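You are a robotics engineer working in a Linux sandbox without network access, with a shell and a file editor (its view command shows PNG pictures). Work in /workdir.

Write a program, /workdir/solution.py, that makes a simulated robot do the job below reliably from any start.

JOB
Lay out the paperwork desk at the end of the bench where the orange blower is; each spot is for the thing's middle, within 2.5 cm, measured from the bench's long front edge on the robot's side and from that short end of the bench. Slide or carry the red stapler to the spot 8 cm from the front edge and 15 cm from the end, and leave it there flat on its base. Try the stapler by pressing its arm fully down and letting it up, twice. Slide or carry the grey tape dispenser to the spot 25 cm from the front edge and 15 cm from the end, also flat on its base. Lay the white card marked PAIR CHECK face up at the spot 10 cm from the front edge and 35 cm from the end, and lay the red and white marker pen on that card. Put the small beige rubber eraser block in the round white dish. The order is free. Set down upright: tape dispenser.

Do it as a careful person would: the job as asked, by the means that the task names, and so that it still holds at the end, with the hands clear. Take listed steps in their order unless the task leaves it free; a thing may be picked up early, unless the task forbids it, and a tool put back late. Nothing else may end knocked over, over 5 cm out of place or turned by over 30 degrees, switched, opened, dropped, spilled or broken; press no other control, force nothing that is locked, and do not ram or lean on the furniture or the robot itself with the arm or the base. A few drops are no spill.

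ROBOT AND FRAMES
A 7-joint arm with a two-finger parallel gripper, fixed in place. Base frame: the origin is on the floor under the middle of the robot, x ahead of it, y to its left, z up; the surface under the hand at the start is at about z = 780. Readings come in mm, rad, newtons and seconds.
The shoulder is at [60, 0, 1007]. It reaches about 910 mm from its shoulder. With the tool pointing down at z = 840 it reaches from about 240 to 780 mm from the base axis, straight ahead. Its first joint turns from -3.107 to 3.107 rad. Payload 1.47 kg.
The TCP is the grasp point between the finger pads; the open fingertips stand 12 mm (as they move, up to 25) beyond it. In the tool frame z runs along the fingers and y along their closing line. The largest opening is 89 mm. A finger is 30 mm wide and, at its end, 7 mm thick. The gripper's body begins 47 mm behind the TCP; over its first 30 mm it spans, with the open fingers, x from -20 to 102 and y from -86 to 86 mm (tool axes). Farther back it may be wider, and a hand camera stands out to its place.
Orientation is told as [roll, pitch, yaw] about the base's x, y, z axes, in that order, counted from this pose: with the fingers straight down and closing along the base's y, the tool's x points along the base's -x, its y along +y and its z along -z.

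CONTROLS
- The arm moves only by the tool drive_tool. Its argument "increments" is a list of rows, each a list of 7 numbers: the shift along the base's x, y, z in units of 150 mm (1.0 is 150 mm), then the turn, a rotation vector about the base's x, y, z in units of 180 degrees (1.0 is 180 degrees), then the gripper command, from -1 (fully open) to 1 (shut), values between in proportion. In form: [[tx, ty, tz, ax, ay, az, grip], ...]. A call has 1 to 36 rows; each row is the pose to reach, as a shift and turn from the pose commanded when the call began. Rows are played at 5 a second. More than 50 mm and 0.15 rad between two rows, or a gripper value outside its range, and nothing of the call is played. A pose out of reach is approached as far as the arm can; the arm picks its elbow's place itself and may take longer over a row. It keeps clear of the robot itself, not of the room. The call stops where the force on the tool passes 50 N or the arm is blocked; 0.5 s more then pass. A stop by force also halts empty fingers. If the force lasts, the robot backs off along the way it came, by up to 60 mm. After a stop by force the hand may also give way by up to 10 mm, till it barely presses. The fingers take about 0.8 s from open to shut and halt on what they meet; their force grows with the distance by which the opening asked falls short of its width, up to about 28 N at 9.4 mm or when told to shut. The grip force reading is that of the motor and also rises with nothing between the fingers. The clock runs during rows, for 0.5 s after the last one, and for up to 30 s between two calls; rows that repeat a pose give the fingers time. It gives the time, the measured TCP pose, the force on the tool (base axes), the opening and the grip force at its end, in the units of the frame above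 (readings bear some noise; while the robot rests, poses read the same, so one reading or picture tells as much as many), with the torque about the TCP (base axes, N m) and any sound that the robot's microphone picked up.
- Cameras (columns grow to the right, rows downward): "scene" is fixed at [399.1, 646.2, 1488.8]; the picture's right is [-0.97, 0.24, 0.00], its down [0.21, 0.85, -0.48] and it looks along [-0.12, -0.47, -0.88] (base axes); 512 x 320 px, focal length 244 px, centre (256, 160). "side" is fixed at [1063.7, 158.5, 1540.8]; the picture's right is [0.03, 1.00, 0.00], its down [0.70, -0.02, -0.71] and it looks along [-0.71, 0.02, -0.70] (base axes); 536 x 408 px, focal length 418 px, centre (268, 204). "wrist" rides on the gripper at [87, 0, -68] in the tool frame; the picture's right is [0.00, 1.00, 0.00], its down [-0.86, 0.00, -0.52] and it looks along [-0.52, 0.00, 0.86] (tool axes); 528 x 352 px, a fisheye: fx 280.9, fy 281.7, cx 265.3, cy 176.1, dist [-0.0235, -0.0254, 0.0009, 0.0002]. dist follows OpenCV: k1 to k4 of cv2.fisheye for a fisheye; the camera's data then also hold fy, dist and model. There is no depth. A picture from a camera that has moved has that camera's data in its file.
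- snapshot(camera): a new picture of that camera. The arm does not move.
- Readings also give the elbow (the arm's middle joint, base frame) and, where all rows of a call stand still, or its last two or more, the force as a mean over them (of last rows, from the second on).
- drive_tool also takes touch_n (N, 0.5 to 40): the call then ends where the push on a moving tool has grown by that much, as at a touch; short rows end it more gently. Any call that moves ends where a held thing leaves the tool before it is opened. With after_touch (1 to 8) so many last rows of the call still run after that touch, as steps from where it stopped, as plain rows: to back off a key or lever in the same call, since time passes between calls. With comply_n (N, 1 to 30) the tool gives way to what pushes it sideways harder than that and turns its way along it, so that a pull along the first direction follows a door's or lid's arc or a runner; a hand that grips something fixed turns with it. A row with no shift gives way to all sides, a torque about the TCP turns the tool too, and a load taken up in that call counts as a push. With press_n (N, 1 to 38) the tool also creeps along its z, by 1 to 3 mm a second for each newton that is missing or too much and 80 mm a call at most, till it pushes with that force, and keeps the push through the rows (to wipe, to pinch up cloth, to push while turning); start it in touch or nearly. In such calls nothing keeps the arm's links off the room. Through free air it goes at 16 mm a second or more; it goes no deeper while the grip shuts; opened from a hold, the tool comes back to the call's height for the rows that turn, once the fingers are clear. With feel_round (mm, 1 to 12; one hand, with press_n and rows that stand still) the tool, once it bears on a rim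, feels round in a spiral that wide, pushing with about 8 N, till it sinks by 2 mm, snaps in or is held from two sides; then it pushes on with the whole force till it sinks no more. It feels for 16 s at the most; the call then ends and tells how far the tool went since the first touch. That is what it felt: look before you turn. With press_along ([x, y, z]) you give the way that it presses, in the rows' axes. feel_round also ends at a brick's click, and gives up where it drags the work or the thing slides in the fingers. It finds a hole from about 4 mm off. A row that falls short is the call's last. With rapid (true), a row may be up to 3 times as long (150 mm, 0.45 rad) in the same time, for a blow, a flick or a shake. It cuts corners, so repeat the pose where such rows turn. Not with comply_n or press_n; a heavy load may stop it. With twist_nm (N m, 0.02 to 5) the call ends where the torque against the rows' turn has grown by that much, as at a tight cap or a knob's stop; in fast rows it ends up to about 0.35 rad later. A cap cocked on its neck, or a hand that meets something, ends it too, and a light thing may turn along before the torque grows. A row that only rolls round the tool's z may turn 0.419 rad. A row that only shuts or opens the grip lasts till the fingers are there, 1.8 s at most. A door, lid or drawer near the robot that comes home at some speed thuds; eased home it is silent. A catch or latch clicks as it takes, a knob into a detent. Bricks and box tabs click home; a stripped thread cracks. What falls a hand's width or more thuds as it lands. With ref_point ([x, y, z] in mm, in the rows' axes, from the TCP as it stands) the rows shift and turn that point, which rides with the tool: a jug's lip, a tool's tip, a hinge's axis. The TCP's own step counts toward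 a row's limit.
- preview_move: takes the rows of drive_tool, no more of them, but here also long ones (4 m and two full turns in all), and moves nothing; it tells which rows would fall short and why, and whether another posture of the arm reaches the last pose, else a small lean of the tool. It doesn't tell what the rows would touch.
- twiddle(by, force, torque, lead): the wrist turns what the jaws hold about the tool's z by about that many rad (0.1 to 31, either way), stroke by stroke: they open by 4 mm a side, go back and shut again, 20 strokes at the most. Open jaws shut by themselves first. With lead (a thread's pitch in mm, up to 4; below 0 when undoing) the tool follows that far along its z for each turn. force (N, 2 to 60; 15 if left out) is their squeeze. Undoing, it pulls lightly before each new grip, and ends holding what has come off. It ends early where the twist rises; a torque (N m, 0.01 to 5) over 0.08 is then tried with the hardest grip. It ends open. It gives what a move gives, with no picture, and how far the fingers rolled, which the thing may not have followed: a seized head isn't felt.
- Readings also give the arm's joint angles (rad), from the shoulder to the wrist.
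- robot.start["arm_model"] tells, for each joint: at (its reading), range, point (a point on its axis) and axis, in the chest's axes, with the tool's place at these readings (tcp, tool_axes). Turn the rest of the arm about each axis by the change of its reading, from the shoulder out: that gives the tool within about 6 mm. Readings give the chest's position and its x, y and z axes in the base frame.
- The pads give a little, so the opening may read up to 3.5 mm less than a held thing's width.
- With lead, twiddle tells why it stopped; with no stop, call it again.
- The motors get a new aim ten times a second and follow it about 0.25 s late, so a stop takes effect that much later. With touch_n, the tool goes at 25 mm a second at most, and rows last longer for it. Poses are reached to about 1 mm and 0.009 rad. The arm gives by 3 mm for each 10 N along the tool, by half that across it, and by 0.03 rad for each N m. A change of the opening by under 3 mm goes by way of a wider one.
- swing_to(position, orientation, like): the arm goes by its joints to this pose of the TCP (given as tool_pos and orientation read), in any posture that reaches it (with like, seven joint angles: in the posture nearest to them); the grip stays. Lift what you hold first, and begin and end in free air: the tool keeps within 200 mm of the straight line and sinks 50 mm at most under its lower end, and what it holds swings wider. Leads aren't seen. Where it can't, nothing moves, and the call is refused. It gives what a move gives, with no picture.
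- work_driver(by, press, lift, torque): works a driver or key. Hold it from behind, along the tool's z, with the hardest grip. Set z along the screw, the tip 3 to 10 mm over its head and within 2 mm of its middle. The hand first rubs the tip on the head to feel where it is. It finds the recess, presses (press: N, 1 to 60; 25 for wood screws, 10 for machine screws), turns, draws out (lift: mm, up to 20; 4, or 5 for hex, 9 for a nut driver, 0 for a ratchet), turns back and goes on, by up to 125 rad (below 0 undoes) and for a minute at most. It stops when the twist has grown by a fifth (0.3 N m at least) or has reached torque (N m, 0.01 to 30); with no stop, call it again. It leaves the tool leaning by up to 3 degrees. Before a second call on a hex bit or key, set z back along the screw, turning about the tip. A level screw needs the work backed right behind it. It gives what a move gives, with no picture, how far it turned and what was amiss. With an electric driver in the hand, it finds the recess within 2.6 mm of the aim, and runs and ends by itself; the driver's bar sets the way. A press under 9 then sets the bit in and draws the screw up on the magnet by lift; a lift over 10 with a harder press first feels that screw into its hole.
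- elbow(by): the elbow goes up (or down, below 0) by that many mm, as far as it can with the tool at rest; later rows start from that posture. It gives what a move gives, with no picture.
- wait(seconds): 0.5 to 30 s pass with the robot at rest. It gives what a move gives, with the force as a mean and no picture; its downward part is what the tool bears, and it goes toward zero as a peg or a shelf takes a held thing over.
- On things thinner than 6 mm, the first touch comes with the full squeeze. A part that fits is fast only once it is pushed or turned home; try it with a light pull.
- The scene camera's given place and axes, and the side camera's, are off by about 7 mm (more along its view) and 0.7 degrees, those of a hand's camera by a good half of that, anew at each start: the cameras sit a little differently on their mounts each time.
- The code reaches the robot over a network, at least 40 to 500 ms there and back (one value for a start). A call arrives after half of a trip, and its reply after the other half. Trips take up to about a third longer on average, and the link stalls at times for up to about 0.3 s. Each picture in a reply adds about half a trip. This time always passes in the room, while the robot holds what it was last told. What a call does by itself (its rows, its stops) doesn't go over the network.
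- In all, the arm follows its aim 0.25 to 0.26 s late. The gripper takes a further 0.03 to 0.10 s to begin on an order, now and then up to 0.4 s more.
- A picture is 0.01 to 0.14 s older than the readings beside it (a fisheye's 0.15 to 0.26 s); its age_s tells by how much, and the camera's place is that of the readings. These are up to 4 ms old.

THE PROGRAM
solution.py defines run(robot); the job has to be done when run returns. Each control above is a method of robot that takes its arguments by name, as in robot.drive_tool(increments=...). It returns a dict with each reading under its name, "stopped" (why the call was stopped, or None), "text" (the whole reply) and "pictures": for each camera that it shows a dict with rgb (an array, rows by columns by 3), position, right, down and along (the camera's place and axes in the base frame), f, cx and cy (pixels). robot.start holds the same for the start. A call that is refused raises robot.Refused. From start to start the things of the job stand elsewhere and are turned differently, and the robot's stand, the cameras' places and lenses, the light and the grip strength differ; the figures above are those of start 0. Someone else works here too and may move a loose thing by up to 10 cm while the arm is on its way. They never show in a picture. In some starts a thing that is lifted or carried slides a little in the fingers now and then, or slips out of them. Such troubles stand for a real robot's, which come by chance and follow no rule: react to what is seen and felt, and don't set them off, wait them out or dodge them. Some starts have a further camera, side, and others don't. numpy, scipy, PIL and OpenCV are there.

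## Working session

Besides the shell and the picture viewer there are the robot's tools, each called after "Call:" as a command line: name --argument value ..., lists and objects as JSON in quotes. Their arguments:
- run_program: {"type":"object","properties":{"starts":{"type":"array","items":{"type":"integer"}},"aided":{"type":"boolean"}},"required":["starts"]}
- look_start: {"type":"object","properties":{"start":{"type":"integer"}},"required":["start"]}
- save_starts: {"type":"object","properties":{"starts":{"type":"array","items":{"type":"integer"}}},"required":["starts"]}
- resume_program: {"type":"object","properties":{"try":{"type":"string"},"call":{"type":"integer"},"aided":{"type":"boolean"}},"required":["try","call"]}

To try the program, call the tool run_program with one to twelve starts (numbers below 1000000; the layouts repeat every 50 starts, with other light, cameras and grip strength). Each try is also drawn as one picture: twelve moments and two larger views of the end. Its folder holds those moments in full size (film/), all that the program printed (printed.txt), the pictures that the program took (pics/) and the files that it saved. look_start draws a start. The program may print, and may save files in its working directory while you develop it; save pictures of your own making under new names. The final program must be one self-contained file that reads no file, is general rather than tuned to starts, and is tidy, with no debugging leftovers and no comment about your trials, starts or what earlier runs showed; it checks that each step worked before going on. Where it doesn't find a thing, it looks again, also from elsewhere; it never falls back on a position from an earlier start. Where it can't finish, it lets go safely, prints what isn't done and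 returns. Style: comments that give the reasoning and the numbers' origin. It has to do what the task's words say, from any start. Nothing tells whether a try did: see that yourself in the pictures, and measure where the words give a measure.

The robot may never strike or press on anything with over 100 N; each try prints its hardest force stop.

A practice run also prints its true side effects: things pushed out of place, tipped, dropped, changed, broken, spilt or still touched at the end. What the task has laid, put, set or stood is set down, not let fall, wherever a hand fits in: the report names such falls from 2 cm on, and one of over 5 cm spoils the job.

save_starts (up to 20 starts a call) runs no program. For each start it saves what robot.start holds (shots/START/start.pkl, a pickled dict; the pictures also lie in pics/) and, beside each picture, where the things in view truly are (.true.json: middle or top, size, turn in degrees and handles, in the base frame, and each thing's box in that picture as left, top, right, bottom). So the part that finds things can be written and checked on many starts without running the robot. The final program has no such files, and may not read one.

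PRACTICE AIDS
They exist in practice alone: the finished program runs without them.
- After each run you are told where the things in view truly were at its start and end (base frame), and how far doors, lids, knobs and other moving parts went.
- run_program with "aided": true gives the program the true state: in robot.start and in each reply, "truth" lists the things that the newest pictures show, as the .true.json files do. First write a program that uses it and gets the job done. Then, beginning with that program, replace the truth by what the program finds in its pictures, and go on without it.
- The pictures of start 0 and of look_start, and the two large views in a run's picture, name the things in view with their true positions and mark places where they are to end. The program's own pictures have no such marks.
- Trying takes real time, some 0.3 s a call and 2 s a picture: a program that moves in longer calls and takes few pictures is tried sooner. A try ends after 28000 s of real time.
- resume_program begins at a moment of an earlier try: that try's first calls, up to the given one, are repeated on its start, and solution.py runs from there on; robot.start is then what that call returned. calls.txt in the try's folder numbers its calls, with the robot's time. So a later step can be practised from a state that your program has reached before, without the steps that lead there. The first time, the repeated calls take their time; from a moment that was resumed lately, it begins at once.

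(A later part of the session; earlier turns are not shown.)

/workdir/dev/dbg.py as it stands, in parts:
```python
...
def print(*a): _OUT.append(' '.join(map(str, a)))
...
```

Call:
run_program --starts '[700,704,708,712,717,720,724,728,733,737,741,748]'

```text
start 700: the program ran to its end; ended at 430 s after 193 calls; force stops 0; side effects: none; picture: runs/048_start700/film.png
truly, at the start (base frame, mm): stapler middle [645.0, -48.0, 796.0], turned -45.0 degrees; bench end top [325.0, 340.0, 780.0], turned -45.0 degrees; stapler arm middle [646.0, -49.0, 821.0], turned to -0.0 degrees (shut 0.0, open 9.0); tape dispenser middle [682.0, 26.0, 816.0], turned -45.0 degrees; check card middle [523.0, 156.0, 781.0], turned -45.0 degrees; marker pen middle [473.0, 291.0, 789.0], turned 115.0 degrees; crepe eraser middle [343.0, 439.0, 788.0], turned 1.0 degrees; dip dish top [287.0, 549.0, 788.0], turned -40.0 degrees; short end of the ankle strap middle [693.0, 173.0, 866.0]; short end of the ankle strap middle [629.0, 235.0, 866.0]; ankle strap middle [740.0, 170.0, 841.0]; ankle strap middle [678.0, 238.0, 843.0]; silver right shoe ankle chain middle [721.0, 224.0, 827.0], turned to 0.0 degrees (shut -70.0, open 70.0); silver left shoe ankle chain middle [698.0, 248.0, 827.0], turned to 0.0 degrees (shut -70.0, open 70.0); right party shoe middle [775.0, 231.0, 834.0], turned -48.0 degrees; left party shoe middle [705.0, 302.0, 834.0], turned -41.0 degrees
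truly, at the end (base frame, mm): stapler middle [198.0, 340.0, 796.0], turned -46.0 degrees; bench end top [325.0, 340.0, 780.0], turned -45.0 degrees; stapler arm middle [199.0, 339.0, 821.0], turned to -0.0 degrees (shut 0.0, open 9.0); tape dispenser middle [315.0, 453.0, 816.0], turned -15.0 degrees; check card middle [353.0, 214.0, 781.0], turned -47.0 degrees; marker pen middle [356.0, 216.0, 791.0], turned 133.0 degrees; crepe eraser middle [285.0, 550.0, 796.0], turned -15.0 degrees; dip dish top [287.0, 549.0, 788.0], turned -40.0 degrees; dipping dish middle [287.0, 549.0, 803.0], turned -40.0 degrees; heat dial middle [426.0, 617.0, 840.0], turned to -45.0 degrees (shut -45.0, open 45.0); blower switch middle [480.0, 566.0, 836.0], turned to -12.0 degrees (shut -12.0, open 12.0); blower head middle [514.0, 656.0, 945.0], turned to -0.0 degrees (shut -30.0, open 25.0); hot-air blower middle [491.0, 633.0, 872.0], turned -45.0 degrees; parcel scale middle [576.0, 414.0, 789.0], turned -45.0 degrees; parcel scale tare button middle [554.0, 314.0, 799.0], slid to -0.0 (shut 0.0, open 2.0)
truly, parts that move: stapler arm turns from 0 (shut) to 9 (open) degrees: -0 at the start, -0 to 9 on the way, -0 at the end; silver right shoe ankle chain turns from -70 (shut) to 70 (open) degrees: 0 at the start, 0 to 0 on the way, 0 at the end; silver left shoe ankle chain turns from -70 (shut) to 70 (open) degrees: 0 at the start, 0 to 0 on the way, 0 at the end; heat dial turns from -45 (shut) to 45 (open) degrees: -45 at the start, -45 to -45 on the way, -45 at the end; blower switch turns from -12 (shut) to 12 (open) degrees: -12 at the start, -12 to -12 on the way, -12 at the end; blower head turns from -30 (shut) to 25 (open) degrees: -0 at the start, -0 to -0 on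 the way, -0 at the end; parcel scale tare button slides from 0 (shut) to 2 (open) mm: -0 at the start, -0 to -0 on the way, -0 at the end
about to put the eraser in the dish
about to stand the tape dispenser on its spot
the tape dispenser has slipped
about to stand the tape dispenser on its spot
about to stand the stapler on its spot
about to press the stapler twice
about to lay the card on its spot
about to lay the card on its spot
about to lay the card on its spot
about to lay the pen on the card
the desk is laid out

start 704: the program ran to its end; ended at 424 s after 189 calls; force stops 0; side effects: none; picture: runs/048_start704/film.png
truly, at the start (base frame, mm): stapler middle [543.0, -89.0, 796.0], turned -45.0 degrees; bench end top [325.0, 339.0, 780.0], turned -45.0 degrees; stapler arm middle [544.0, -90.0, 821.0], turned to -0.0 degrees (shut 0.0, open 9.0); tape dispenser middle [636.0, -12.0, 816.0], turned -45.0 degrees; check card middle [523.0, 156.0, 781.0], turned -45.0 degrees; marker pen middle [421.0, 329.0, 789.0], turned 103.0 degrees; crepe eraser middle [257.0, 537.0, 788.0], turned -151.0 degrees; dip dish top [374.0, 506.0, 788.0], turned -179.0 degrees; short end of the ankle strap middle [629.0, 234.0, 866.0]; parcel scale tare button middle [554.0, 314.0, 799.0], slid to -0.0 (shut 0.0, open 2.0); parcel scale middle [576.0, 414.0, 789.0], turned -45.0 degrees; dipping dish middle [374.0, 506.0, 803.0], turned -179.0 degrees; ankle strap middle [679.0, 237.0, 843.0]; blower switch middle [480.0, 565.0, 836.0], turned to -12.0 degrees (shut -12.0, open 12.0); left party shoe middle [705.0, 302.0, 834.0], turned -41.0 degrees; silver left shoe ankle chain middle [698.0, 248.0, 827.0], turned to 0.0 degrees (shut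 -70.0, open 70.0)
truly, at the end (base frame, mm): stapler middle [200.0, 339.0, 796.0], turned -45.0 degrees; bench end top [325.0, 339.0, 780.0], turned -45.0 degrees; stapler arm middle [201.0, 338.0, 821.0], turned to -0.0 degrees (shut 0.0, open 9.0); tape dispenser middle [314.0, 455.0, 816.0], turned -45.0 degrees; check card middle [354.0, 214.0, 781.0], turned -46.0 degrees; marker pen middle [352.0, 215.0, 791.0], turned 133.0 degrees; crepe eraser middle [410.0, 483.0, 796.0], turned 166.0 degrees; dip dish top [409.0, 485.0, 788.0], turned -177.0 degrees; dipping dish middle [409.0, 485.0, 803.0], turned -177.0 degrees; blower switch middle [480.0, 565.0, 836.0], turned to -12.0 degrees (shut -12.0, open 12.0); heat dial middle [426.0, 617.0, 840.0], turned to -45.0 degrees (shut -45.0, open 45.0); blower head middle [514.0, 656.0, 945.0], turned to -0.0 degrees (shut -30.0, open 25.0); hot-air blower middle [491.0, 633.0, 872.0], turned -45.0 degrees; parcel scale middle [576.0, 414.0, 789.0], turned -45.0 degrees; parcel scale tare button middle [554.0, 314.0, 799.0], slid to -0.0 (shut 0.0, open 2.0); short end of the ankle strap middle [629.0, 234.0, 866.0]
truly, parts that move: stapler arm turns from 0 (shut) to 9 (open) degrees: -0 at the start, -0 to 9 on the way, -0 at the end; parcel scale tare button slides from 0 (shut) to 2 (open) mm: -0 at the start, -0 to -0 on the way, -0 at the end; blower switch turns from -12 (shut) to 12 (open) degrees: -12 at the start, -12 to -12 on the way, -12 at the end; silver left shoe ankle chain turns from -70 (shut) to 70 (open) degrees: 0 at the start, 0 to 0 on the way, 0 at the end; heat dial turns from -45 (shut) to 45 (open) degrees: -45 at the start, -45 to -45 on the way, -45 at the end; blower head turns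 from -30 (shut) to 25 (open) degrees: -0 at the start, -0 to -0 on the way, -0 at the end; silver right shoe ankle chain turns from -70 (shut) to 70 (open) degrees: 0 at the start, 0 to 0 on the way, 0 at the end; second drawer slides from 0 (shut) to 315 (open) mm: 0 at the start, 0 to 0 on the way, 0 at the end
about to put the eraser in the dish
about to stand the tape dispenser on its spot
about to stand the stapler on its spot
about to press the stapler twice
about to lay the card on its spot
about to lay the card on its spot
about to lay the card on its spot
about to lay the pen on the card
the desk is laid out

start 708: the program ran to its end; ended at 414 s after 186 calls; force stops 0; side effects: none; picture: runs/048_start708/film.png
truly, at the start (base frame, mm): stapler middle [387.0, 108.0, 796.0], turned -45.0 degrees; bench end top [290.0, 304.0, 780.0], turned -45.0 degrees; stapler arm middle [388.0, 107.0, 821.0], turned to -0.0 degrees (shut 0.0, open 9.0); tape dispenser middle [571.0, -19.0, 816.0], turned -45.0 degrees; check card middle [488.0, 120.0, 781.0], turned -45.0 degrees; marker pen middle [380.0, 281.0, 789.0], turned 138.0 degrees; crepe eraser middle [366.0, 455.0, 788.0], turned 157.0 degrees; dip dish top [234.0, 527.0, 788.0], turned -138.0 degrees; dipping dish middle [234.0, 527.0, 803.0], turned -138.0 degrees; heat dial middle [391.0, 582.0, 840.0], turned to -45.0 degrees (shut -45.0, open 45.0); blower switch middle [445.0, 530.0, 836.0], turned to -12.0 degrees (shut -12.0, open 12.0); blower head middle [479.0, 621.0, 945.0], turned to -0.0 degrees (shut -30.0, open 25.0); hot-air blower middle [456.0, 598.0, 872.0], turned -45.0 degrees
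truly, at the end (base frame, mm): stapler middle [162.0, 306.0, 796.0], turned -45.0 degrees; bench end top [290.0, 304.0, 780.0], turned -45.0 degrees; stapler arm middle [163.0, 305.0, 821.0], turned to -0.0 degrees (shut 0.0, open 9.0); tape dispenser middle [282.0, 426.0, 816.0], turned -15.0 degrees; check card middle [320.0, 178.0, 781.0], turned -45.0 degrees; marker pen middle [321.0, 180.0, 791.0], turned 135.0 degrees; crepe eraser middle [235.0, 527.0, 796.0], turned 150.0 degrees; dip dish top [234.0, 527.0, 788.0], turned -138.0 degrees; dipping dish middle [234.0, 527.0, 803.0], turned -138.0 degrees; heat dial middle [391.0, 582.0, 840.0], turned to -45.0 degrees (shut -45.0, open 45.0); blower switch middle [445.0, 530.0, 836.0], turned to -12.0 degrees (shut -12.0, open 12.0); blower head middle [479.0, 621.0, 945.0], turned to -0.0 degrees (shut -30.0, open 25.0); hot-air blower middle [456.0, 598.0, 872.0], turned -45.0 degrees; parcel scale middle [541.0, 378.0, 789.0], turned -45.0 degrees; parcel scale tare button middle [519.0, 279.0, 799.0], slid to -0.0 (shut 0.0, open 2.0)
truly, parts that move: stapler arm turns from 0 (shut) to 9 (open) degrees: -0 at the start, -0 to 9 on the way, -0 at the end; heat dial turns from -45 (shut) to 45 (open) degrees: -45 at the start, -45 to -45 on the way, -45 at the end; blower switch turns from -12 (shut) to 12 (open) degrees: -12 at the start, -12 to -12 on the way, -12 at the end; blower head turns from -30 (shut) to 25 (open) degrees: -0 at the start, -0 to -0 on the way, -0 at the end; parcel scale tare button slides from 0 (shut) to 2 (open) mm: -0 at the start, -0 to -0 on the way, -0 at the end; silver left shoe ankle chain turns from -70 (shut) to 70 (open) degrees: 0 at the start, 0 to 0 on the way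, 0 at the end; silver right shoe ankle chain turns from -70 (shut) to 70 (open) degrees: 0 at the start, 0 to 0 on the way, 0 at the end
about to put the eraser in the dish
about to put the eraser in the dish
about to stand the tape dispenser on its spot
about to stand the stapler on its spot
about to press the stapler twice
about to lay the card on its spot
about to lay the card on its spot
about to lay the card on its spot
about to lay the pen on the card
the desk is laid out

start 712: the program ran to its end; ended at 456 s after 202 calls; force stops 0; side effects: none; picture: runs/048_start712/film.png
truly, at the start (base frame, mm): stapler middle [655.0, 9.0, 796.0], turned -45.0 degrees; bench end top [396.0, 340.0, 780.0], turned -45.0 degrees; stapler arm middle [656.0, 8.0, 821.0], turned to -0.0 degrees (shut 0.0, open 9.0); tape dispenser middle [723.0, 70.0, 816.0], turned -45.0 degrees; check card middle [546.0, 187.0, 781.0], turned -45.0 degrees; marker pen middle [453.0, 384.0, 789.0], turned -135.0 degrees; crepe eraser middle [462.0, 296.0, 788.0], turned -17.0 degrees; dip dish top [430.0, 543.0, 788.0], turned 52.0 degrees; short end of the ankle strap middle [700.0, 235.0, 866.0]; short end of the ankle strap middle [763.0, 173.0, 866.0]; parcel scale tare button middle [625.0, 314.0, 799.0], slid to -0.0 (shut 0.0, open 2.0); ankle strap middle [749.0, 238.0, 843.0]
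truly, at the end (base frame, mm): stapler middle [270.0, 340.0, 796.0], turned -45.0 degrees; bench end top [396.0, 340.0, 780.0], turned -45.0 degrees; stapler arm middle [271.0, 339.0, 821.0], turned to -0.0 degrees (shut 0.0, open 9.0); tape dispenser middle [387.0, 455.0, 816.0], turned -55.0 degrees; check card middle [426.0, 214.0, 781.0], turned -47.0 degrees; marker pen middle [425.0, 214.0, 791.0], turned 134.0 degrees; crepe eraser middle [430.0, 542.0, 796.0], turned -165.0 degrees; dip dish top [430.0, 542.0, 788.0], turned 52.0 degrees; dipping dish middle [430.0, 542.0, 803.0], turned 52.0 degrees; heat dial middle [497.0, 618.0, 840.0], turned to -45.0 degrees (shut -45.0, open 45.0); blower switch middle [551.0, 566.0, 836.0], turned to -12.0 degrees (shut -12.0, open 12.0); blower head middle [585.0, 656.0, 945.0], turned to -0.0 degrees (shut -30.0, open 25.0); hot-air blower middle [562.0, 633.0, 872.0], turned -45.0 degrees; parcel scale middle [647.0, 414.0, 789.0], turned -45.0 degrees; parcel scale tare button middle [625.0, 314.0, 799.0], slid to -0.0 (shut 0.0, open 2.0); hot-air blower cord middle [757.0, 633.0, 790.0]
truly, parts that move: stapler arm turns from 0 (shut) to 9 (open) degrees: -0 at the start, -0 to 9 on the way, -0 at the end; parcel scale tare button slides from 0 (shut) to 2 (open) mm: -0 at the start, -0 to -0 on the way, -0 at the end; heat dial turns from -45 (shut) to 45 (open) degrees: -45 at the start, -45 to -45 on the way, -45 at the end; silver right shoe ankle chain turns from -70 (shut) to 70 (open) degrees: 0 at the start, 0 to 0 on the way, 0 at the end; silver left shoe ankle chain turns from -70 (shut) to 70 (open) degrees: 0 at the start, 0 to 0 on the way, 0 at the end; blower head turns from -30 (shut) to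 25 (open) degrees: -0 at the start, -0 to -0 on the way, -0 at the end; blower switch turns from -12 (shut) to 12 (open) degrees: -12 at the start, -12 to -12 on the way, -12 at the end
about to put the eraser in the dish
about to stand the tape dispenser on its spot
about to stand the stapler on its spot
about to press the stapler twice
about to lay the card on its spot
about to lay the card on its spot
about to lay the pen on the card
about to lay the pen on the card
the hand was held up on its way down
about to lay the pen on the card
the desk is laid out

start 717: the program ran to its end; ended at 575 s after 225 calls; force stops 0; side effects: none; picture: runs/048_start717/film.png
truly, at the start (base frame, mm): stapler middle [455.0, 115.0, 796.0], turned -45.0 degrees; bench end top [361.0, 375.0, 780.0], turned -45.0 degrees; stapler arm middle [456.0, 114.0, 821.0], turned to -0.0 degrees (shut 0.0, open 9.0); tape dispenser middle [750.0, 64.0, 816.0], turned -45.0 degrees; check card middle [611.0, 158.0, 781.0], turned -45.0 degrees; marker pen middle [484.0, 354.0, 789.0], turned 143.0 degrees; crepe eraser middle [481.0, 509.0, 788.0], turned -45.0 degrees; dip dish top [380.0, 554.0, 788.0], turned 23.0 degrees; parcel scale tare button middle [590.0, 349.0, 799.0], slid to -0.0 (shut 0.0, open 2.0); ankle strap middle [714.0, 273.0, 843.0]; parcel scale middle [612.0, 449.0, 789.0], turned -45.0 degrees
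truly, at the end (base frame, mm): stapler middle [235.0, 375.0, 796.0], turned -45.0 degrees; bench end top [361.0, 375.0, 780.0], turned -45.0 degrees; stapler arm middle [236.0, 374.0, 821.0], turned to -0.0 degrees (shut 0.0, open 9.0); tape dispenser middle [352.0, 489.0, 816.0], turned -45.0 degrees; check card middle [389.0, 250.0, 781.0], turned -48.0 degrees; marker pen middle [388.0, 251.0, 791.0], turned 133.0 degrees; crepe eraser middle [380.0, 582.0, 796.0], turned -15.0 degrees; dip dish top [379.0, 583.0, 788.0], turned 23.0 degrees; dipping dish middle [379.0, 583.0, 803.0], turned 23.0 degrees; heat dial middle [462.0, 653.0, 840.0], turned to -45.0 degrees (shut -45.0, open 45.0); blower switch middle [516.0, 601.0, 836.0], turned to -12.0 degrees (shut -12.0, open 12.0); blower head middle [550.0, 691.0, 945.0], turned to -0.0 degrees (shut -30.0, open 25.0); hot-air blower middle [527.0, 668.0, 872.0], turned -45.0 degrees; parcel scale middle [612.0, 449.0, 789.0], turned -45.0 degrees; parcel scale tare button middle [590.0, 349.0, 799.0], slid to -0.0 (shut 0.0, open 2.0); hot-air blower cord middle [721.0, 668.0, 790.0]
truly, parts that move: stapler arm turns from 0 (shut) to 9 (open) degrees: -0 at the start, -0 to 9 on the way, -0 at the end; parcel scale tare button slides from 0 (shut) to 2 (open) mm: -0 at the start, -0 to -0 on the way, -0 at the end; heat dial turns from -45 (shut) to 45 (open) degrees: -45 at the start, -45 to -45 on the way, -45 at the end; silver left shoe ankle chain turns from -70 (shut) to 70 (open) degrees: 0 at the start, 0 to 0 on the way, 0 at the end; silver right shoe ankle chain turns from -70 (shut) to 70 (open) degrees: 0 at the start, 0 to 0 on the way, 0 at the end; blower head turns from -30 (shut) to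 25 (open) degrees: -0 at the start, -0 to -0 on the way, -0 at the end; blower switch turns from -12 (shut) to 12 (open) degrees: -12 at the start, -12 to -12 on the way, -12 at the end; top drawer slides from 0 (shut) to 315 (open) mm: 0 at the start, 0 to 0 on the way, 0 at the end
about to put the eraser in the dish
about to put the eraser in the dish
about to stand the tape dispenser on its spot
about to stand the stapler on its spot
about to press the stapler twice
about to lay the card on its spot
about to lay the card on its spot
about to lay the card on its spot
about to lay the pen on the card
the desk is laid out

start 720: the program ran to its end; ended at 487 s after 212 calls; force stops 0; side effects: none; picture: runs/048_start720/film.png
truly, at the start (base frame, mm): stapler middle [473.0, 118.0, 796.0], turned -45.0 degrees; bench end top [396.0, 340.0, 780.0], turned -45.0 degrees; stapler arm middle [474.0, 117.0, 821.0], turned to -0.0 degrees (shut 0.0, open 9.0); tape dispenser middle [725.0, 29.0, 816.0], turned -45.0 degrees; check card middle [594.0, 156.0, 781.0], turned -45.0 degrees; marker pen middle [488.0, 342.0, 789.0], turned -52.0 degrees; crepe eraser middle [476.0, 526.0, 788.0], turned -35.0 degrees; dip dish top [346.0, 475.0, 788.0], turned 7.0 degrees; dipping dish middle [346.0, 475.0, 803.0], turned 7.0 degrees; parcel scale tare button middle [625.0, 314.0, 799.0], slid to -0.0 (shut 0.0, open 2.0); blower switch middle [551.0, 566.0, 836.0], turned to -12.0 degrees (shut -12.0, open 12.0); heat dial middle [497.0, 618.0, 840.0], turned to -45.0 degrees (shut -45.0, open 45.0); short end of the ankle strap middle [700.0, 235.0, 866.0]; blower head middle [585.0, 656.0, 945.0], turned to -0.0 degrees (shut -30.0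, open 25.0)
truly, at the end (base frame, mm): stapler middle [270.0, 340.0, 796.0], turned -45.0 degrees; bench end top [396.0, 340.0, 780.0], turned -45.0 degrees; stapler arm middle [271.0, 339.0, 821.0], turned to -0.0 degrees (shut 0.0, open 9.0); tape dispenser middle [402.0, 459.0, 816.0], turned 105.0 degrees; check card middle [429.0, 215.0, 781.0], turned -47.0 degrees; marker pen middle [429.0, 213.0, 791.0], turned -47.0 degrees; crepe eraser middle [309.0, 486.0, 796.0], turned -30.0 degrees; dip dish top [308.0, 486.0, 788.0], turned 7.0 degrees; dipping dish middle [308.0, 486.0, 803.0], turned 7.0 degrees; heat dial middle [497.0, 618.0, 840.0], turned to -45.0 degrees (shut -45.0, open 45.0); blower switch middle [551.0, 566.0, 836.0], turned to -12.0 degrees (shut -12.0, open 12.0); blower head middle [585.0, 656.0, 945.0], turned to -0.0 degrees (shut -30.0, open 25.0); hot-air blower middle [562.0, 633.0, 872.0], turned -45.0 degrees; parcel scale tare button middle [625.0, 314.0, 799.0], slid to -0.0 (shut 0.0, open 2.0); parcel scale middle [647.0, 414.0, 789.0], turned -45.0 degrees
truly, parts that move: stapler arm turns from 0 (shut) to 9 (open) degrees: -0 at the start, -0 to 9 on the way, -0 at the end; parcel scale tare button slides from 0 (shut) to 2 (open) mm: -0 at the start, -0 to -0 on the way, -0 at the end; blower switch turns from -12 (shut) to 12 (open) degrees: -12 at the start, -12 to -12 on the way, -12 at the end; heat dial turns from -45 (shut) to 45 (open) degrees: -45 at the start, -45 to -45 on the way, -45 at the end; blower head turns from -30 (shut) to 25 (open) degrees: -0 at the start, -0 to -0 on the way, -0 at the end; silver right shoe ankle chain turns from -70 (shut) to 70 (open) degrees: 0 at the start, 0 to 0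 on the way, 0 at the end; silver left shoe ankle chain turns from -70 (shut) to 70 (open) degrees: 0 at the start, 0 to 0 on the way, 0 at the end; top drawer slides from 0 (shut) to 315 (open) mm: 0 at the start, 0 to 0 on the way, 0 at the end
about to put the eraser in the dish
about to put the eraser in the dish
about to stand the tape dispenser on its spot
about to stand the tape dispenser on its spot
about to stand the stapler on its spot
about to press the stapler twice
about to lay the card on its spot
about to lay the card on its spot
about to lay the pen on the card
the desk is laid out

start 724: the program ran to its end; ended at 457 s after 214 calls; force stops 0; side effects: none; picture: runs/048_start724/film.png
truly, at the start (base frame, mm): stapler middle [646.0, 66.0, 796.0], turned -45.0 degrees; bench end top [325.0, 340.0, 780.0], turned -45.0 degrees; stapler arm middle [647.0, 65.0, 821.0], turned to -0.0 degrees (shut 0.0, open 9.0); tape dispenser middle [635.0, -31.0, 816.0], turned -45.0 degrees; check card middle [523.0, 156.0, 781.0], turned -45.0 degrees; marker pen middle [425.0, 278.0, 789.0], turned -43.0 degrees; crepe eraser middle [330.0, 284.0, 788.0], turned -38.0 degrees; dip dish top [281.0, 523.0, 788.0], turned 38.0 degrees; dipping dish middle [281.0, 523.0, 803.0], turned 38.0 degrees; heat dial middle [426.0, 617.0, 840.0], turned to -45.0 degrees (shut -45.0, open 45.0); blower head middle [514.0, 656.0, 945.0], turned to -0.0 degrees (shut -30.0, open 25.0); blower switch middle [480.0, 566.0, 836.0], turned to -12.0 degrees (shut -12.0, open 12.0)
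truly, at the end (base frame, mm): stapler middle [198.0, 340.0, 796.0], turned -45.0 degrees; bench end top [325.0, 340.0, 780.0], turned -45.0 degrees; stapler arm middle [199.0, 339.0, 821.0], turned to -0.0 degrees (shut 0.0, open 9.0); tape dispenser middle [315.0, 460.0, 816.0], turned -5.0 degrees; check card middle [352.0, 214.0, 781.0], turned -46.0 degrees; marker pen middle [351.0, 213.0, 791.0], turned -46.0 degrees; crepe eraser middle [272.0, 553.0, 796.0], turned -45.0 degrees; dip dish top [273.0, 551.0, 788.0], turned 38.0 degrees; dipping dish middle [273.0, 551.0, 803.0], turned 38.0 degrees; heat dial middle [426.0, 617.0, 840.0], turned to -45.0 degrees (shut -45.0, open 45.0); blower switch middle [480.0, 566.0, 836.0], turned to -12.0 degrees (shut -12.0, open 12.0); blower head middle [514.0, 656.0, 945.0], turned to -0.0 degrees (shut -30.0, open 25.0); hot-air blower middle [491.0, 633.0, 872.0], turned -45.0 degrees; parcel scale middle [576.0, 414.0, 789.0], turned -45.0 degrees; parcel scale tare button middle [554.0, 314.0, 799.0], slid to -0.0 (shut 0.0, open 2.0)
truly, parts that move: stapler arm turns from 0 (shut) to 9 (open) degrees: -0 at the start, -0 to 9 on the way, -0 at the end; heat dial turns from -45 (shut) to 45 (open) degrees: -45 at the start, -45 to -45 on the way, -45 at the end; blower head turns from -30 (shut) to 25 (open) degrees: -0 at the start, -0 to -0 on the way, -0 at the end; blower switch turns from -12 (shut) to 12 (open) degrees: -12 at the start, -12 to -12 on the way, -12 at the end; parcel scale tare button slides from 0 (shut) to 2 (open) mm: -0 at the start, -0 to -0 on the way, -0 at the end; silver left shoe ankle chain turns from -70 (shut) to 70 (open) degrees: 0 at the start, 0 to 0 on the way, 0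 at the end; silver right shoe ankle chain turns from -70 (shut) to 70 (open) degrees: 0 at the start, 0 to 0 on the way, 0 at the end
about to put the eraser in the dish
about to stand the tape dispenser on its spot
about to stand the stapler on its spot
the stapler has slipped
about to stand the stapler on its spot
about to press the stapler twice
about to lay the card on its spot
about to lay the card on its spot
about to lay the card on its spot
about to lay the pen on the card
the desk is laid out

start 728: the program ran to its end; ended at 392 s after 180 calls; force stops 0; side effects: none; picture: runs/048_start728/film.png
truly, at the start (base frame, mm): stapler middle [483.0, 1.0, 796.0], turned -45.0 degrees; bench end top [325.0, 340.0, 780.0], turned -45.0 degrees; stapler arm middle [484.0, 0.0, 821.0], turned to -0.0 degrees (shut 0.0, open 9.0); tape dispenser middle [652.0, 41.0, 816.0], turned -45.0 degrees; check card middle [523.0, 156.0, 781.0], turned -45.0 degrees; marker pen middle [474.0, 293.0, 789.0], turned 125.0 degrees; crepe eraser middle [281.0, 503.0, 788.0], turned 55.0 degrees; dip dish top [325.0, 594.0, 788.0], turned -45.0 degrees; parcel scale tare button middle [554.0, 314.0, 799.0], slid to -0.0 (shut 0.0, open 2.0)
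truly, at the end (base frame, mm): stapler middle [199.0, 341.0, 796.0], turned -45.0 degrees; bench end top [325.0, 340.0, 780.0], turned -45.0 degrees; stapler arm middle [200.0, 340.0, 821.0], turned to -0.0 degrees (shut 0.0, open 9.0); tape dispenser middle [318.0, 461.0, 816.0], turned -46.0 degrees; check card middle [353.0, 214.0, 781.0], turned -46.0 degrees; marker pen middle [355.0, 217.0, 791.0], turned 134.0 degrees; crepe eraser middle [323.0, 596.0, 796.0], turned 165.0 degrees; dip dish top [325.0, 595.0, 788.0], turned -45.0 degrees; dipping dish middle [325.0, 595.0, 803.0], turned -45.0 degrees; heat dial middle [426.0, 617.0, 840.0], turned to -45.0 degrees (shut -45.0, open 45.0); blower head middle [514.0, 656.0, 945.0], turned to -0.0 degrees (shut -30.0, open 25.0); blower switch middle [480.0, 566.0, 836.0], turned to -12.0 degrees (shut -12.0, open 12.0); hot-air blower middle [491.0, 633.0, 872.0], turned -45.0 degrees; parcel scale middle [576.0, 414.0, 789.0], turned -45.0 degrees; parcel scale tare button middle [554.0, 314.0, 799.0], slid to -0.0 (shut 0.0, open 2.0)
truly, parts that move: stapler arm turns from 0 (shut) to 9 (open) degrees: -0 at the start, -0 to 9 on the way, -0 at the end; parcel scale tare button slides from 0 (shut) to 2 (open) mm: -0 at the start, -0 to -0 on the way, -0 at the end; heat dial turns from -45 (shut) to 45 (open) degrees: -45 at the start, -45 to -45 on the way, -45 at the end; blower switch turns from -12 (shut) to 12 (open) degrees: -12 at the start, -12 to -12 on the way, -12 at the end; blower head turns from -30 (shut) to 25 (open) degrees: -0 at the start, -0 to -0 on the way, -0 at the end; silver left shoe ankle chain turns from -70 (shut) to 70 (open) degrees: 0 at the start, 0 to 0 on the way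, 0 at the end; silver right shoe ankle chain turns from -70 (shut) to 70 (open) degrees: 0 at the start, 0 to 0 on the way, 0 at the end; right steel cupboard door turns from 0 (shut) to 105 (open) degrees: 0 at the start, 0 to 0 on the way, 0 at the end
about to put the eraser in the dish
about to stand the tape dispenser on its spot
about to stand the stapler on its spot
about to press the stapler twice
about to lay the card on its spot
about to lay the card on its spot
about to lay the card on its spot
about to lay the pen on the card
the desk is laid out

start 733: the program ran to its end; ended at 426 s after 194 calls; force stops 0; side effects: none; picture: runs/048_start733/film.png
truly, at the start (base frame, mm): stapler middle [568.0, -64.0, 796.0], turned -45.0 degrees; bench end top [325.0, 340.0, 780.0], turned -45.0 degrees; stapler arm middle [569.0, -65.0, 821.0], turned to -0.0 degrees (shut 0.0, open 9.0); tape dispenser middle [630.0, 12.0, 816.0], turned -45.0 degrees; check card middle [519.0, 178.0, 781.0], turned -45.0 degrees; marker pen middle [428.0, 313.0, 789.0], turned -36.0 degrees; crepe eraser middle [255.0, 456.0, 788.0], turned 109.0 degrees; dip dish top [324.0, 540.0, 788.0], turned -176.0 degrees; dipping dish middle [324.0, 540.0, 803.0], turned -176.0 degrees; heat dial middle [426.0, 617.0, 840.0], turned to -45.0 degrees (shut -45.0, open 45.0); blower switch middle [480.0, 566.0, 836.0], turned to -12.0 degrees (shut -12.0, open 12.0); blower head middle [514.0, 656.0, 945.0], turned to -0.0 degrees (shut -30.0, open 25.0); parcel scale tare button middle [554.0, 314.0, 799.0], slid to -0.0 (shut 0.0, open 2.0)
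truly, at the end (base frame, mm): stapler middle [201.0, 339.0, 796.0], turned -45.0 degrees; bench end top [325.0, 340.0, 780.0], turned -45.0 degrees; stapler arm middle [202.0, 338.0, 821.0], turned to -0.0 degrees (shut 0.0, open 9.0); tape dispenser middle [319.0, 461.0, 816.0], turned -35.0 degrees; check card middle [357.0, 213.0, 781.0], turned -46.0 degrees; marker pen middle [357.0, 212.0, 791.0], turned -46.0 degrees; crepe eraser middle [331.0, 559.0, 796.0], turned 103.0 degrees; dip dish top [330.0, 559.0, 788.0], turned -178.0 degrees; dipping dish middle [330.0, 559.0, 803.0], turned -178.0 degrees; heat dial middle [426.0, 617.0, 840.0], turned to -45.0 degrees (shut -45.0, open 45.0); blower switch middle [480.0, 566.0, 836.0], turned to -12.0 degrees (shut -12.0, open 12.0); blower head middle [514.0, 656.0, 945.0], turned to -0.0 degrees (shut -30.0, open 25.0); hot-air blower middle [491.0, 633.0, 872.0], turned -45.0 degrees; parcel scale middle [576.0, 414.0, 789.0], turned -45.0 degrees; parcel scale tare button middle [554.0, 314.0, 799.0], slid to -0.0 (shut 0.0, open 2.0); hot-air blower cord middle [686.0, 633.0, 790.0]
truly, parts that move: stapler arm turns from 0 (shut) to 9 (open) degrees: -0 at the start, -0 to 9 on the way, -0 at the end; heat dial turns from -45 (shut) to 45 (open) degrees: -45 at the start, -45 to -45 on the way, -45 at the end; blower switch turns from -12 (shut) to 12 (open) degrees: -12 at the start, -12 to -12 on the way, -12 at the end; blower head turns from -30 (shut) to 25 (open) degrees: -0 at the start, -0 to -0 on the way, -0 at the end; parcel scale tare button slides from 0 (shut) to 2 (open) mm: -0 at the start, -0 to -0 on the way, -0 at the end; silver left shoe ankle chain turns from -70 (shut) to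 70 (open) degrees: 0 at the start, 0 to 0 on the way, 0 at the end; silver right shoe ankle chain turns from -70 (shut) to 70 (open) degrees: 0 at the start, 0 to 0 on the way, 0 at the end
about to put the eraser in the dish
about to stand the tape dispenser on its spot
about to stand the stapler on its spot
the stapler has slipped
about to stand the stapler on its spot
about to press the stapler twice
about to lay the card on its spot
about to lay the card on its spot
about to lay the pen on the card
the desk is laid out

start 737: the program ran to its end; ended at 427 s after 189 calls; force stops 0; side effects: none; picture: runs/048_start737/film.png
truly, at the start (base frame, mm): stapler middle [635.0, -51.0, 796.0], turned -45.0 degrees; bench end top [361.0, 304.0, 780.0], turned -45.0 degrees; stapler arm middle [636.0, -52.0, 821.0], turned to -0.0 degrees (shut 0.0, open 9.0); tape dispenser middle [733.0, -10.0, 816.0], turned -45.0 degrees; check card middle [559.0, 120.0, 781.0], turned -45.0 degrees; marker pen middle [481.0, 269.0, 789.0], turned -45.0 degrees; crepe eraser middle [433.0, 417.0, 788.0], turned 6.0 degrees; dip dish top [295.0, 497.0, 788.0], turned 161.0 degrees
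truly, at the end (base frame, mm): stapler middle [235.0, 303.0, 796.0], turned -46.0 degrees; bench end top [361.0, 304.0, 780.0], turned -45.0 degrees; stapler arm middle [236.0, 302.0, 821.0], turned to -0.0 degrees (shut 0.0, open 9.0); tape dispenser middle [356.0, 418.0, 816.0], turned 5.0 degrees; check card middle [393.0, 177.0, 781.0], turned -49.0 degrees; marker pen middle [393.0, 175.0, 791.0], turned -49.0 degrees; crepe eraser middle [296.0, 495.0, 796.0], turned 0.0 degrees; dip dish top [295.0, 496.0, 788.0], turned 161.0 degrees; dipping dish middle [295.0, 496.0, 803.0], turned 161.0 degrees; heat dial middle [462.0, 582.0, 840.0], turned to -45.0 degrees (shut -45.0, open 45.0); blower switch middle [516.0, 530.0, 836.0], turned to -12.0 degrees (shut -12.0, open 12.0); blower head middle [550.0, 621.0, 945.0], turned to -0.0 degrees (shut -30.0, open 25.0); hot-air blower middle [527.0, 598.0, 872.0], turned -45.0 degrees; parcel scale middle [611.0, 379.0, 789.0], turned -45.0 degrees; parcel scale tare button middle [590.0, 279.0, 799.0], slid to -0.0 (shut 0.0, open 2.0)
truly, parts that move: stapler arm turns from 0 (shut) to 9 (open) degrees: -0 at the start, -0 to 9 on the way, -0 at the end; heat dial turns from -45 (shut) to 45 (open) degrees: -45 at the start, -45 to -45 on the way, -45 at the end; blower switch turns from -12 (shut) to 12 (open) degrees: -12 at the start, -12 to -12 on the way, -12 at the end; blower head turns from -30 (shut) to 25 (open) degrees: -0 at the start, -0 to -0 on the way, -0 at the end; parcel scale tare button slides from 0 (shut) to 2 (open) mm: -0 at the start, -0 to -0 on the way, -0 at the end; silver right shoe ankle chain turns from -70 (shut) to 70 (open) degrees: 0 at the start, 0 to 0 on the way, 0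 at the end; silver left shoe ankle chain turns from -70 (shut) to 70 (open) degrees: 0 at the start, 0 to 0 on the way, 0 at the end; top drawer slides from 0 (shut) to 315 (open) mm: 0 at the start, 0 to 0 on the way, 0 at the end
about to put the eraser in the dish
about to stand the tape dispenser on its spot
about to stand the tape dispenser on its spot
about to stand the stapler on its spot
about to press the stapler twice
about to lay the card on its spot
about to lay the card on its spot
about to lay the card on its spot
about to lay the pen on the card
the desk is laid out

start 741: the program ran to its end; ended at 463 s after 196 calls; force stops 0; side effects: none; picture: runs/048_start741/film.png
truly, at the start (base frame, mm): stapler middle [378.0, 71.0, 796.0], turned -45.0 degrees; bench end top [290.0, 304.0, 780.0], turned -45.0 degrees; stapler arm middle [379.0, 70.0, 821.0], turned to -0.0 degrees (shut 0.0, open 9.0); tape dispenser middle [589.0, 8.0, 816.0], turned -45.0 degrees; check card middle [479.0, 133.0, 781.0], turned -45.0 degrees; marker pen middle [410.0, 269.0, 789.0], turned -45.0 degrees; crepe eraser middle [284.0, 564.0, 788.0], turned -70.0 degrees; dip dish top [225.0, 456.0, 788.0], turned -96.0 degrees
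truly, at the end (base frame, mm): stapler middle [163.0, 306.0, 796.0], turned -45.0 degrees; bench end top [290.0, 304.0, 780.0], turned -45.0 degrees; stapler arm middle [164.0, 305.0, 821.0], turned to -0.0 degrees (shut 0.0, open 9.0); tape dispenser middle [284.0, 423.0, 816.0], turned 95.0 degrees; check card middle [326.0, 178.0, 781.0], turned -46.0 degrees; marker pen middle [325.0, 177.0, 791.0], turned -46.0 degrees; crepe eraser middle [195.0, 476.0, 796.0], turned -77.0 degrees; dip dish top [196.0, 475.0, 788.0], turned -98.0 degrees; dipping dish middle [196.0, 475.0, 803.0], turned -98.0 degrees; heat dial middle [391.0, 582.0, 840.0], turned to -45.0 degrees (shut -45.0, open 45.0); blower switch middle [445.0, 530.0, 836.0], turned to -12.0 degrees (shut -12.0, open 12.0); blower head middle [479.0, 621.0, 945.0], turned to -0.0 degrees (shut -30.0, open 25.0); hot-air blower middle [456.0, 598.0, 872.0], turned -45.0 degrees; parcel scale middle [541.0, 379.0, 789.0], turned -45.0 degrees; parcel scale tare button middle [519.0, 279.0, 799.0], slid to -0.0 (shut 0.0, open 2.0)
truly, parts that move: stapler arm turns from 0 (shut) to 9 (open) degrees: -0 at the start, -0 to 9 on the way, -0 at the end; heat dial turns from -45 (shut) to 45 (open) degrees: -45 at the start, -45 to -45 on the way, -45 at the end; blower switch turns from -12 (shut) to 12 (open) degrees: -12 at the start, -12 to -12 on the way, -12 at the end; blower head turns from -30 (shut) to 25 (open) degrees: -0 at the start, -0 to -0 on the way, -0 at the end; parcel scale tare button slides from 0 (shut) to 2 (open) mm: -0 at the start, -0 to -0 on the way, -0 at the end; silver left shoe ankle chain turns from -70 (shut) to 70 (open) degrees: 0 at the start, 0 to 0 on the way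, 0 at the end; silver right shoe ankle chain turns from -70 (shut) to 70 (open) degrees: 0 at the start, 0 to 0 on the way, 0 at the end; right steel cupboard door turns from 0 (shut) to 105 (open) degrees: 0 at the start, 0 to 0 on the way, 0 at the end
about to put the eraser in the dish
about to put the eraser in the dish
about to stand the tape dispenser on its spot
about to stand the stapler on its spot
about to press the stapler twice
about to lay the card on its spot
about to lay the card on its spot
about to lay the pen on the card
the desk is laid out

start 748: the program ran to its end; ended at 380 s after 168 calls; force stops 0; side effects: none; picture: runs/048_start748/film.png
truly, at the start (base frame, mm): stapler middle [393.0, 4.0, 796.0], turned -45.0 degrees; bench end top [325.0, 269.0, 780.0], turned -45.0 degrees; stapler arm middle [394.0, 3.0, 821.0], turned to -0.0 degrees (shut 0.0, open 9.0); tape dispenser middle [633.0, -25.0, 816.0], turned -45.0 degrees; check card middle [496.0, 93.0, 781.0], turned -45.0 degrees; marker pen middle [486.0, 191.0, 789.0], turned 135.0 degrees; crepe eraser middle [258.0, 408.0, 788.0], turned -150.0 degrees; dip dish top [377.0, 455.0, 788.0], turned 51.0 degrees; dipping dish middle [377.0, 455.0, 803.0], turned 51.0 degrees; heat dial middle [426.0, 547.0, 840.0], turned to -45.0 degrees (shut -45.0, open 45.0); blower head middle [514.0, 585.0, 945.0], turned to -0.0 degrees (shut -30.0, open 25.0)
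truly, at the end (base frame, mm): stapler middle [199.0, 269.0, 796.0], turned -45.0 degrees; bench end top [325.0, 269.0, 780.0], turned -45.0 degrees; stapler arm middle [200.0, 268.0, 821.0], turned to -0.0 degrees (shut 0.0, open 9.0); tape dispenser middle [306.0, 383.0, 816.0], turned -45.0 degrees; check card middle [353.0, 145.0, 781.0], turned -47.0 degrees; marker pen middle [354.0, 148.0, 791.0], turned 133.0 degrees; crepe eraser middle [374.0, 455.0, 796.0], turned 14.0 degrees; dip dish top [377.0, 455.0, 788.0], turned 51.0 degrees; dipping dish middle [377.0, 455.0, 803.0], turned 51.0 degrees; heat dial middle [426.0, 547.0, 840.0], turned to -45.0 degrees (shut -45.0, open 45.0); blower switch middle [480.0, 495.0, 836.0], turned to -12.0 degrees (shut -12.0, open 12.0); blower head middle [514.0, 585.0, 945.0], turned to -0.0 degrees (shut -30.0, open 25.0); hot-air blower middle [491.0, 562.0, 872.0], turned -45.0 degrees; parcel scale middle [576.0, 343.0, 789.0], turned -45.0 degrees; parcel scale tare button middle [554.0, 243.0, 799.0], slid to -0.0 (shut 0.0, open 2.0); short end of the ankle strap middle [629.0, 164.0, 866.0]
truly, parts that move: stapler arm turns from 0 (shut) to 9 (open) degrees: -0 at the start, -0 to 9 on the way, -0 at the end; heat dial turns from -45 (shut) to 45 (open) degrees: -45 at the start, -45 to -45 on the way, -45 at the end; blower head turns from -30 (shut) to 25 (open) degrees: -0 at the start, -0 to -0 on the way, -0 at the end; blower switch turns from -12 (shut) to 12 (open) degrees: -12 at the start, -12 to -12 on the way, -12 at the end; parcel scale tare button slides from 0 (shut) to 2 (open) mm: -0 at the start, -0 to -0 on the way, -0 at the end; silver left shoe ankle chain turns from -70 (shut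) to 70 (open) degrees: 0 at the start, 0 to 0 on the way, 0 at the end; silver right shoe ankle chain turns from -70 (shut) to 70 (open) degrees: 0 at the start, 0 to 0 on the way, 0 at the end; top drawer slides from 0 (shut) to 315 (open) mm: 0 at the start, 0 to 0 on the way, 0 at the end
about to put the eraser in the dish
about to stand the tape dispenser on its spot
about to stand the stapler on its spot
about to press the stapler twice
about to lay the card on its spot
about to lay the card on its spot
about to lay the pen on the card
the desk is laid out
```

```bash
cd /workdir/dev; cat > meas.py <<'E'
import sys,numpy as np
# start bench(2) stapler(2) dispenser(2) card(2) pen(2) eraser(2) dish0(2) dish1(2)
U=np.array([1,-1])/2**.5; V=np.array([1,1])/2**.5
for l in sys.stdin:
    a=np.array(l.split(),float); s=int(a[0]); b,st,di,ca,pe,er,d0,d1=a[1:].reshape(-1,2); C=b-240*U-170*V; n=np.linalg.norm
    o=[n(st-C-150*U-80*V),n(di-C-150*U-250*V),n(ca-C-350*U-100*V),n(pe-ca),n(er-d1),n(d1-d0)]
    print(s,'stapler %.1f dispenser %.1f card %.1f pen %.1f eraser %.1f dish %.1f'%tuple(o),'OK' if max(o[:3])<25 and o[3]<20 and o[4]<15 and o[5]<50 else 'FAIL')
E
python meas.py <<'E'
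700 325 340 198 340 315 453 353 214 356 216 285 550 287 549 287 549
704 325 339 200 339 314 455 354 214 352 215 410 483 374 506 409 485
708 290 304 162 306 282 426 320 178 321 180 235 527 234 527 234 527
712 396 340 270 340 387 455 426 214 425 214 430 542 430 543 430 542
717 361 375 235 375 352 489 389 250 388 251 380 582 380 554 379 583
720 396 340 270 340 402 459 429 215 429 213 309 486 346 475 308 486
724 325 340 198 340 315 460 352 214 351 213 272 553 281 523 273 551
728 325 340 199 341 318 461 353 214 355 217 323 596 325 594 325 595
733 325 340 201 339 319 461 357 213 357 212 331 559 324 540 330 559
737 361 304 235 303 356 418 393 177 393 175 296 495 295 497 295 496
741 290 304 163 306 284 423 326 178 325 177 195 476 225 456 196 475
748 325 269 199 269 306 383 353 145 354 148 374 455 377 455 377 455
E
```

```text
700 stapler 0.3 dispenser 7.8 card 1.3 pen 3.6 eraser 2.2 dish 0.0 OK
704 stapler 2.3 dispenser 5.8 card 2.4 pen 2.2 eraser 2.2 dish 40.8 OK
708 stapler 2.1 dispenser 2.0 card 2.1 pen 2.2 eraser 1.0 dish 0.0 OK
712 stapler 1.3 dispenser 5.6 card 2.1 pen 1.0 eraser 0.0 dish 1.0 OK
717 stapler 1.3 dispenser 6.5 card 2.3 pen 1.4 eraser 1.4 dish 29.0 OK
720 stapler 1.3 dispenser 13.1 card 5.2 pen 2.0 eraser 1.0 dish 39.6 OK
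724 stapler 0.3 dispenser 2.9 card 1.8 pen 1.4 eraser 2.2 dish 29.1 OK
728 stapler 1.6 dispenser 0.8 card 1.3 pen 3.6 eraser 2.2 dish 1.0 OK
733 stapler 3.4 dispenser 1.3 card 3.7 pen 1.0 eraser 1.0 dish 19.9 OK
737 stapler 1.6 dispenser 6.5 card 3.7 pen 2.0 eraser 1.4 dish 1.0 OK
741 stapler 2.0 dispenser 1.6 card 7.8 pen 1.4 eraser 1.4 dish 34.7 OK
748 stapler 1.3 dispenser 13.4 card 3.3 pen 3.2 eraser 3.0 dish 0.0 OK
```

View /workdir/runs/048_start712/film.png

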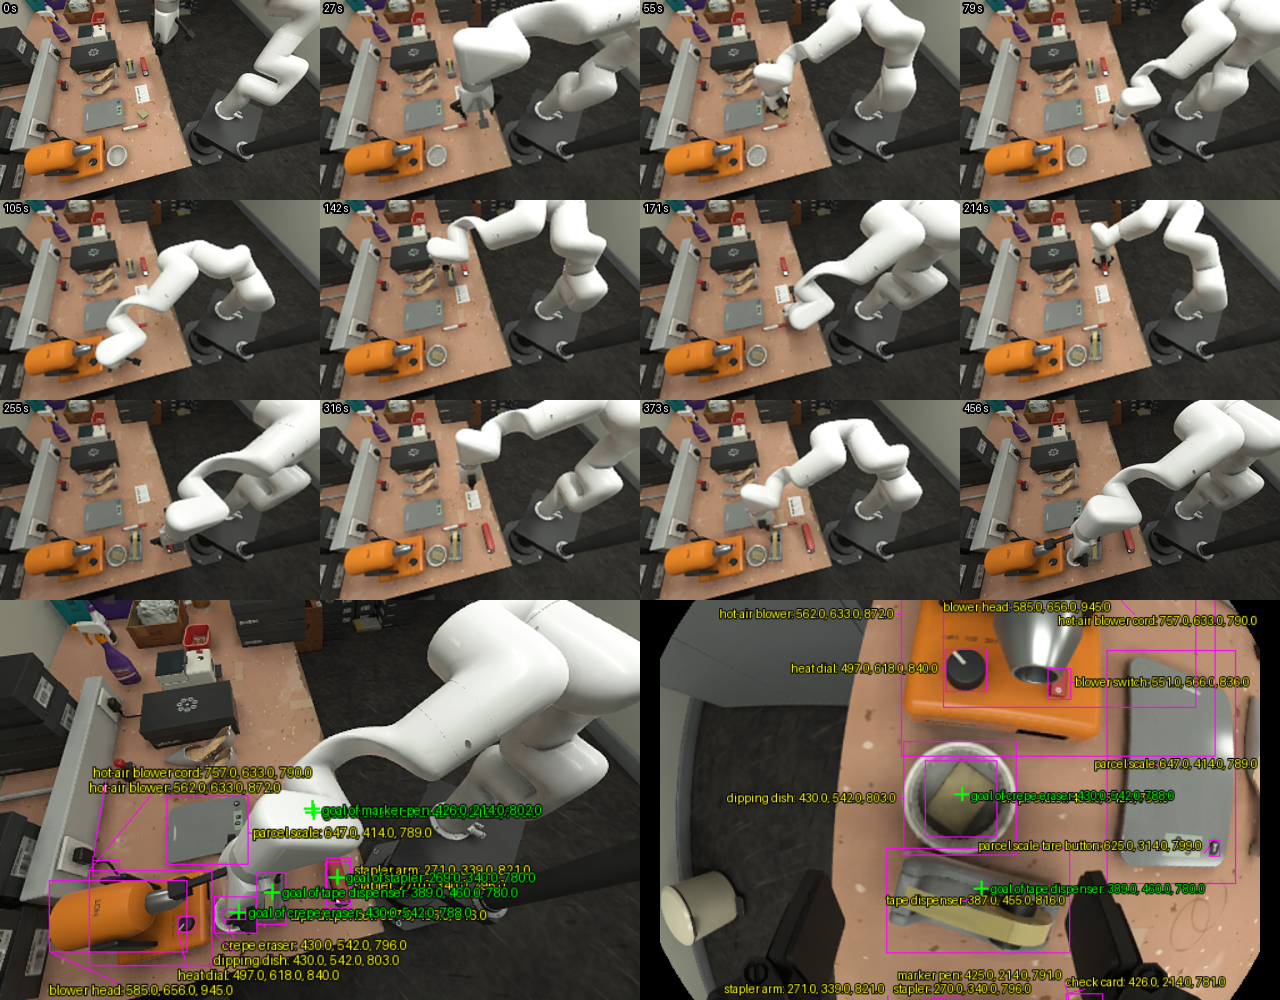

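```bash
cd /workdir; cmp solution.py dev/solution_val2.py && echo same; wc -l solution.py; cat dev/meas.py; ls runs | tail -20; grep -n "truth\|open(\|import " solution.py
```

```text
same
1788 solution.py
import sys,numpy as np
# start bench(2) stapler(2) dispenser(2) card(2) pen(2) eraser(2) dish0(2) dish1(2)
U=np.array([1,-1])/2**.5; V=np.array([1,1])/2**.5
for l in sys.stdin:
    a=np.array(l.split(),float); s=int(a[0]); b,st,di,ca,pe,er,d0,d1=a[1:].reshape(-1,2); C=b-240*U-170*V; n=np.linalg.norm
    o=[n(st-C-150*U-80*V),n(di-C-150*U-250*V),n(ca-C-350*U-100*V),n(pe-ca),n(er-d1),n(d1-d0)]
    print(s,'stapler %.1f dispenser %.1f card %.1f pen %.1f eraser %.1f dish %.1f'%tuple(o),'OK' if max(o[:3])<25 and o[3]<20 and o[4]<15 and o[5]<50 else 'FAIL')
046_start48
046_start64
046_start81
046_start96
047_start146
047_start245
047_start295
047_start96
048_start700
048_start704
048_start708
048_start712
048_start717
048_start720
048_start724
048_start728
048_start733
048_start737
048_start741
048_start748
11:from copy import copy
12:from dataclasses import dataclass, replace
13:from itertools import combinations, product
15:import cv2
16:import numpy as np
17:from scipy import ndimage, sparse
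18:from scipy.optimize import least_squares
19:from scipy.sparse.csgraph import dijkstra
20:from scipy.spatial import cKDTree
21:from scipy.spatial.transform import Rotation
```

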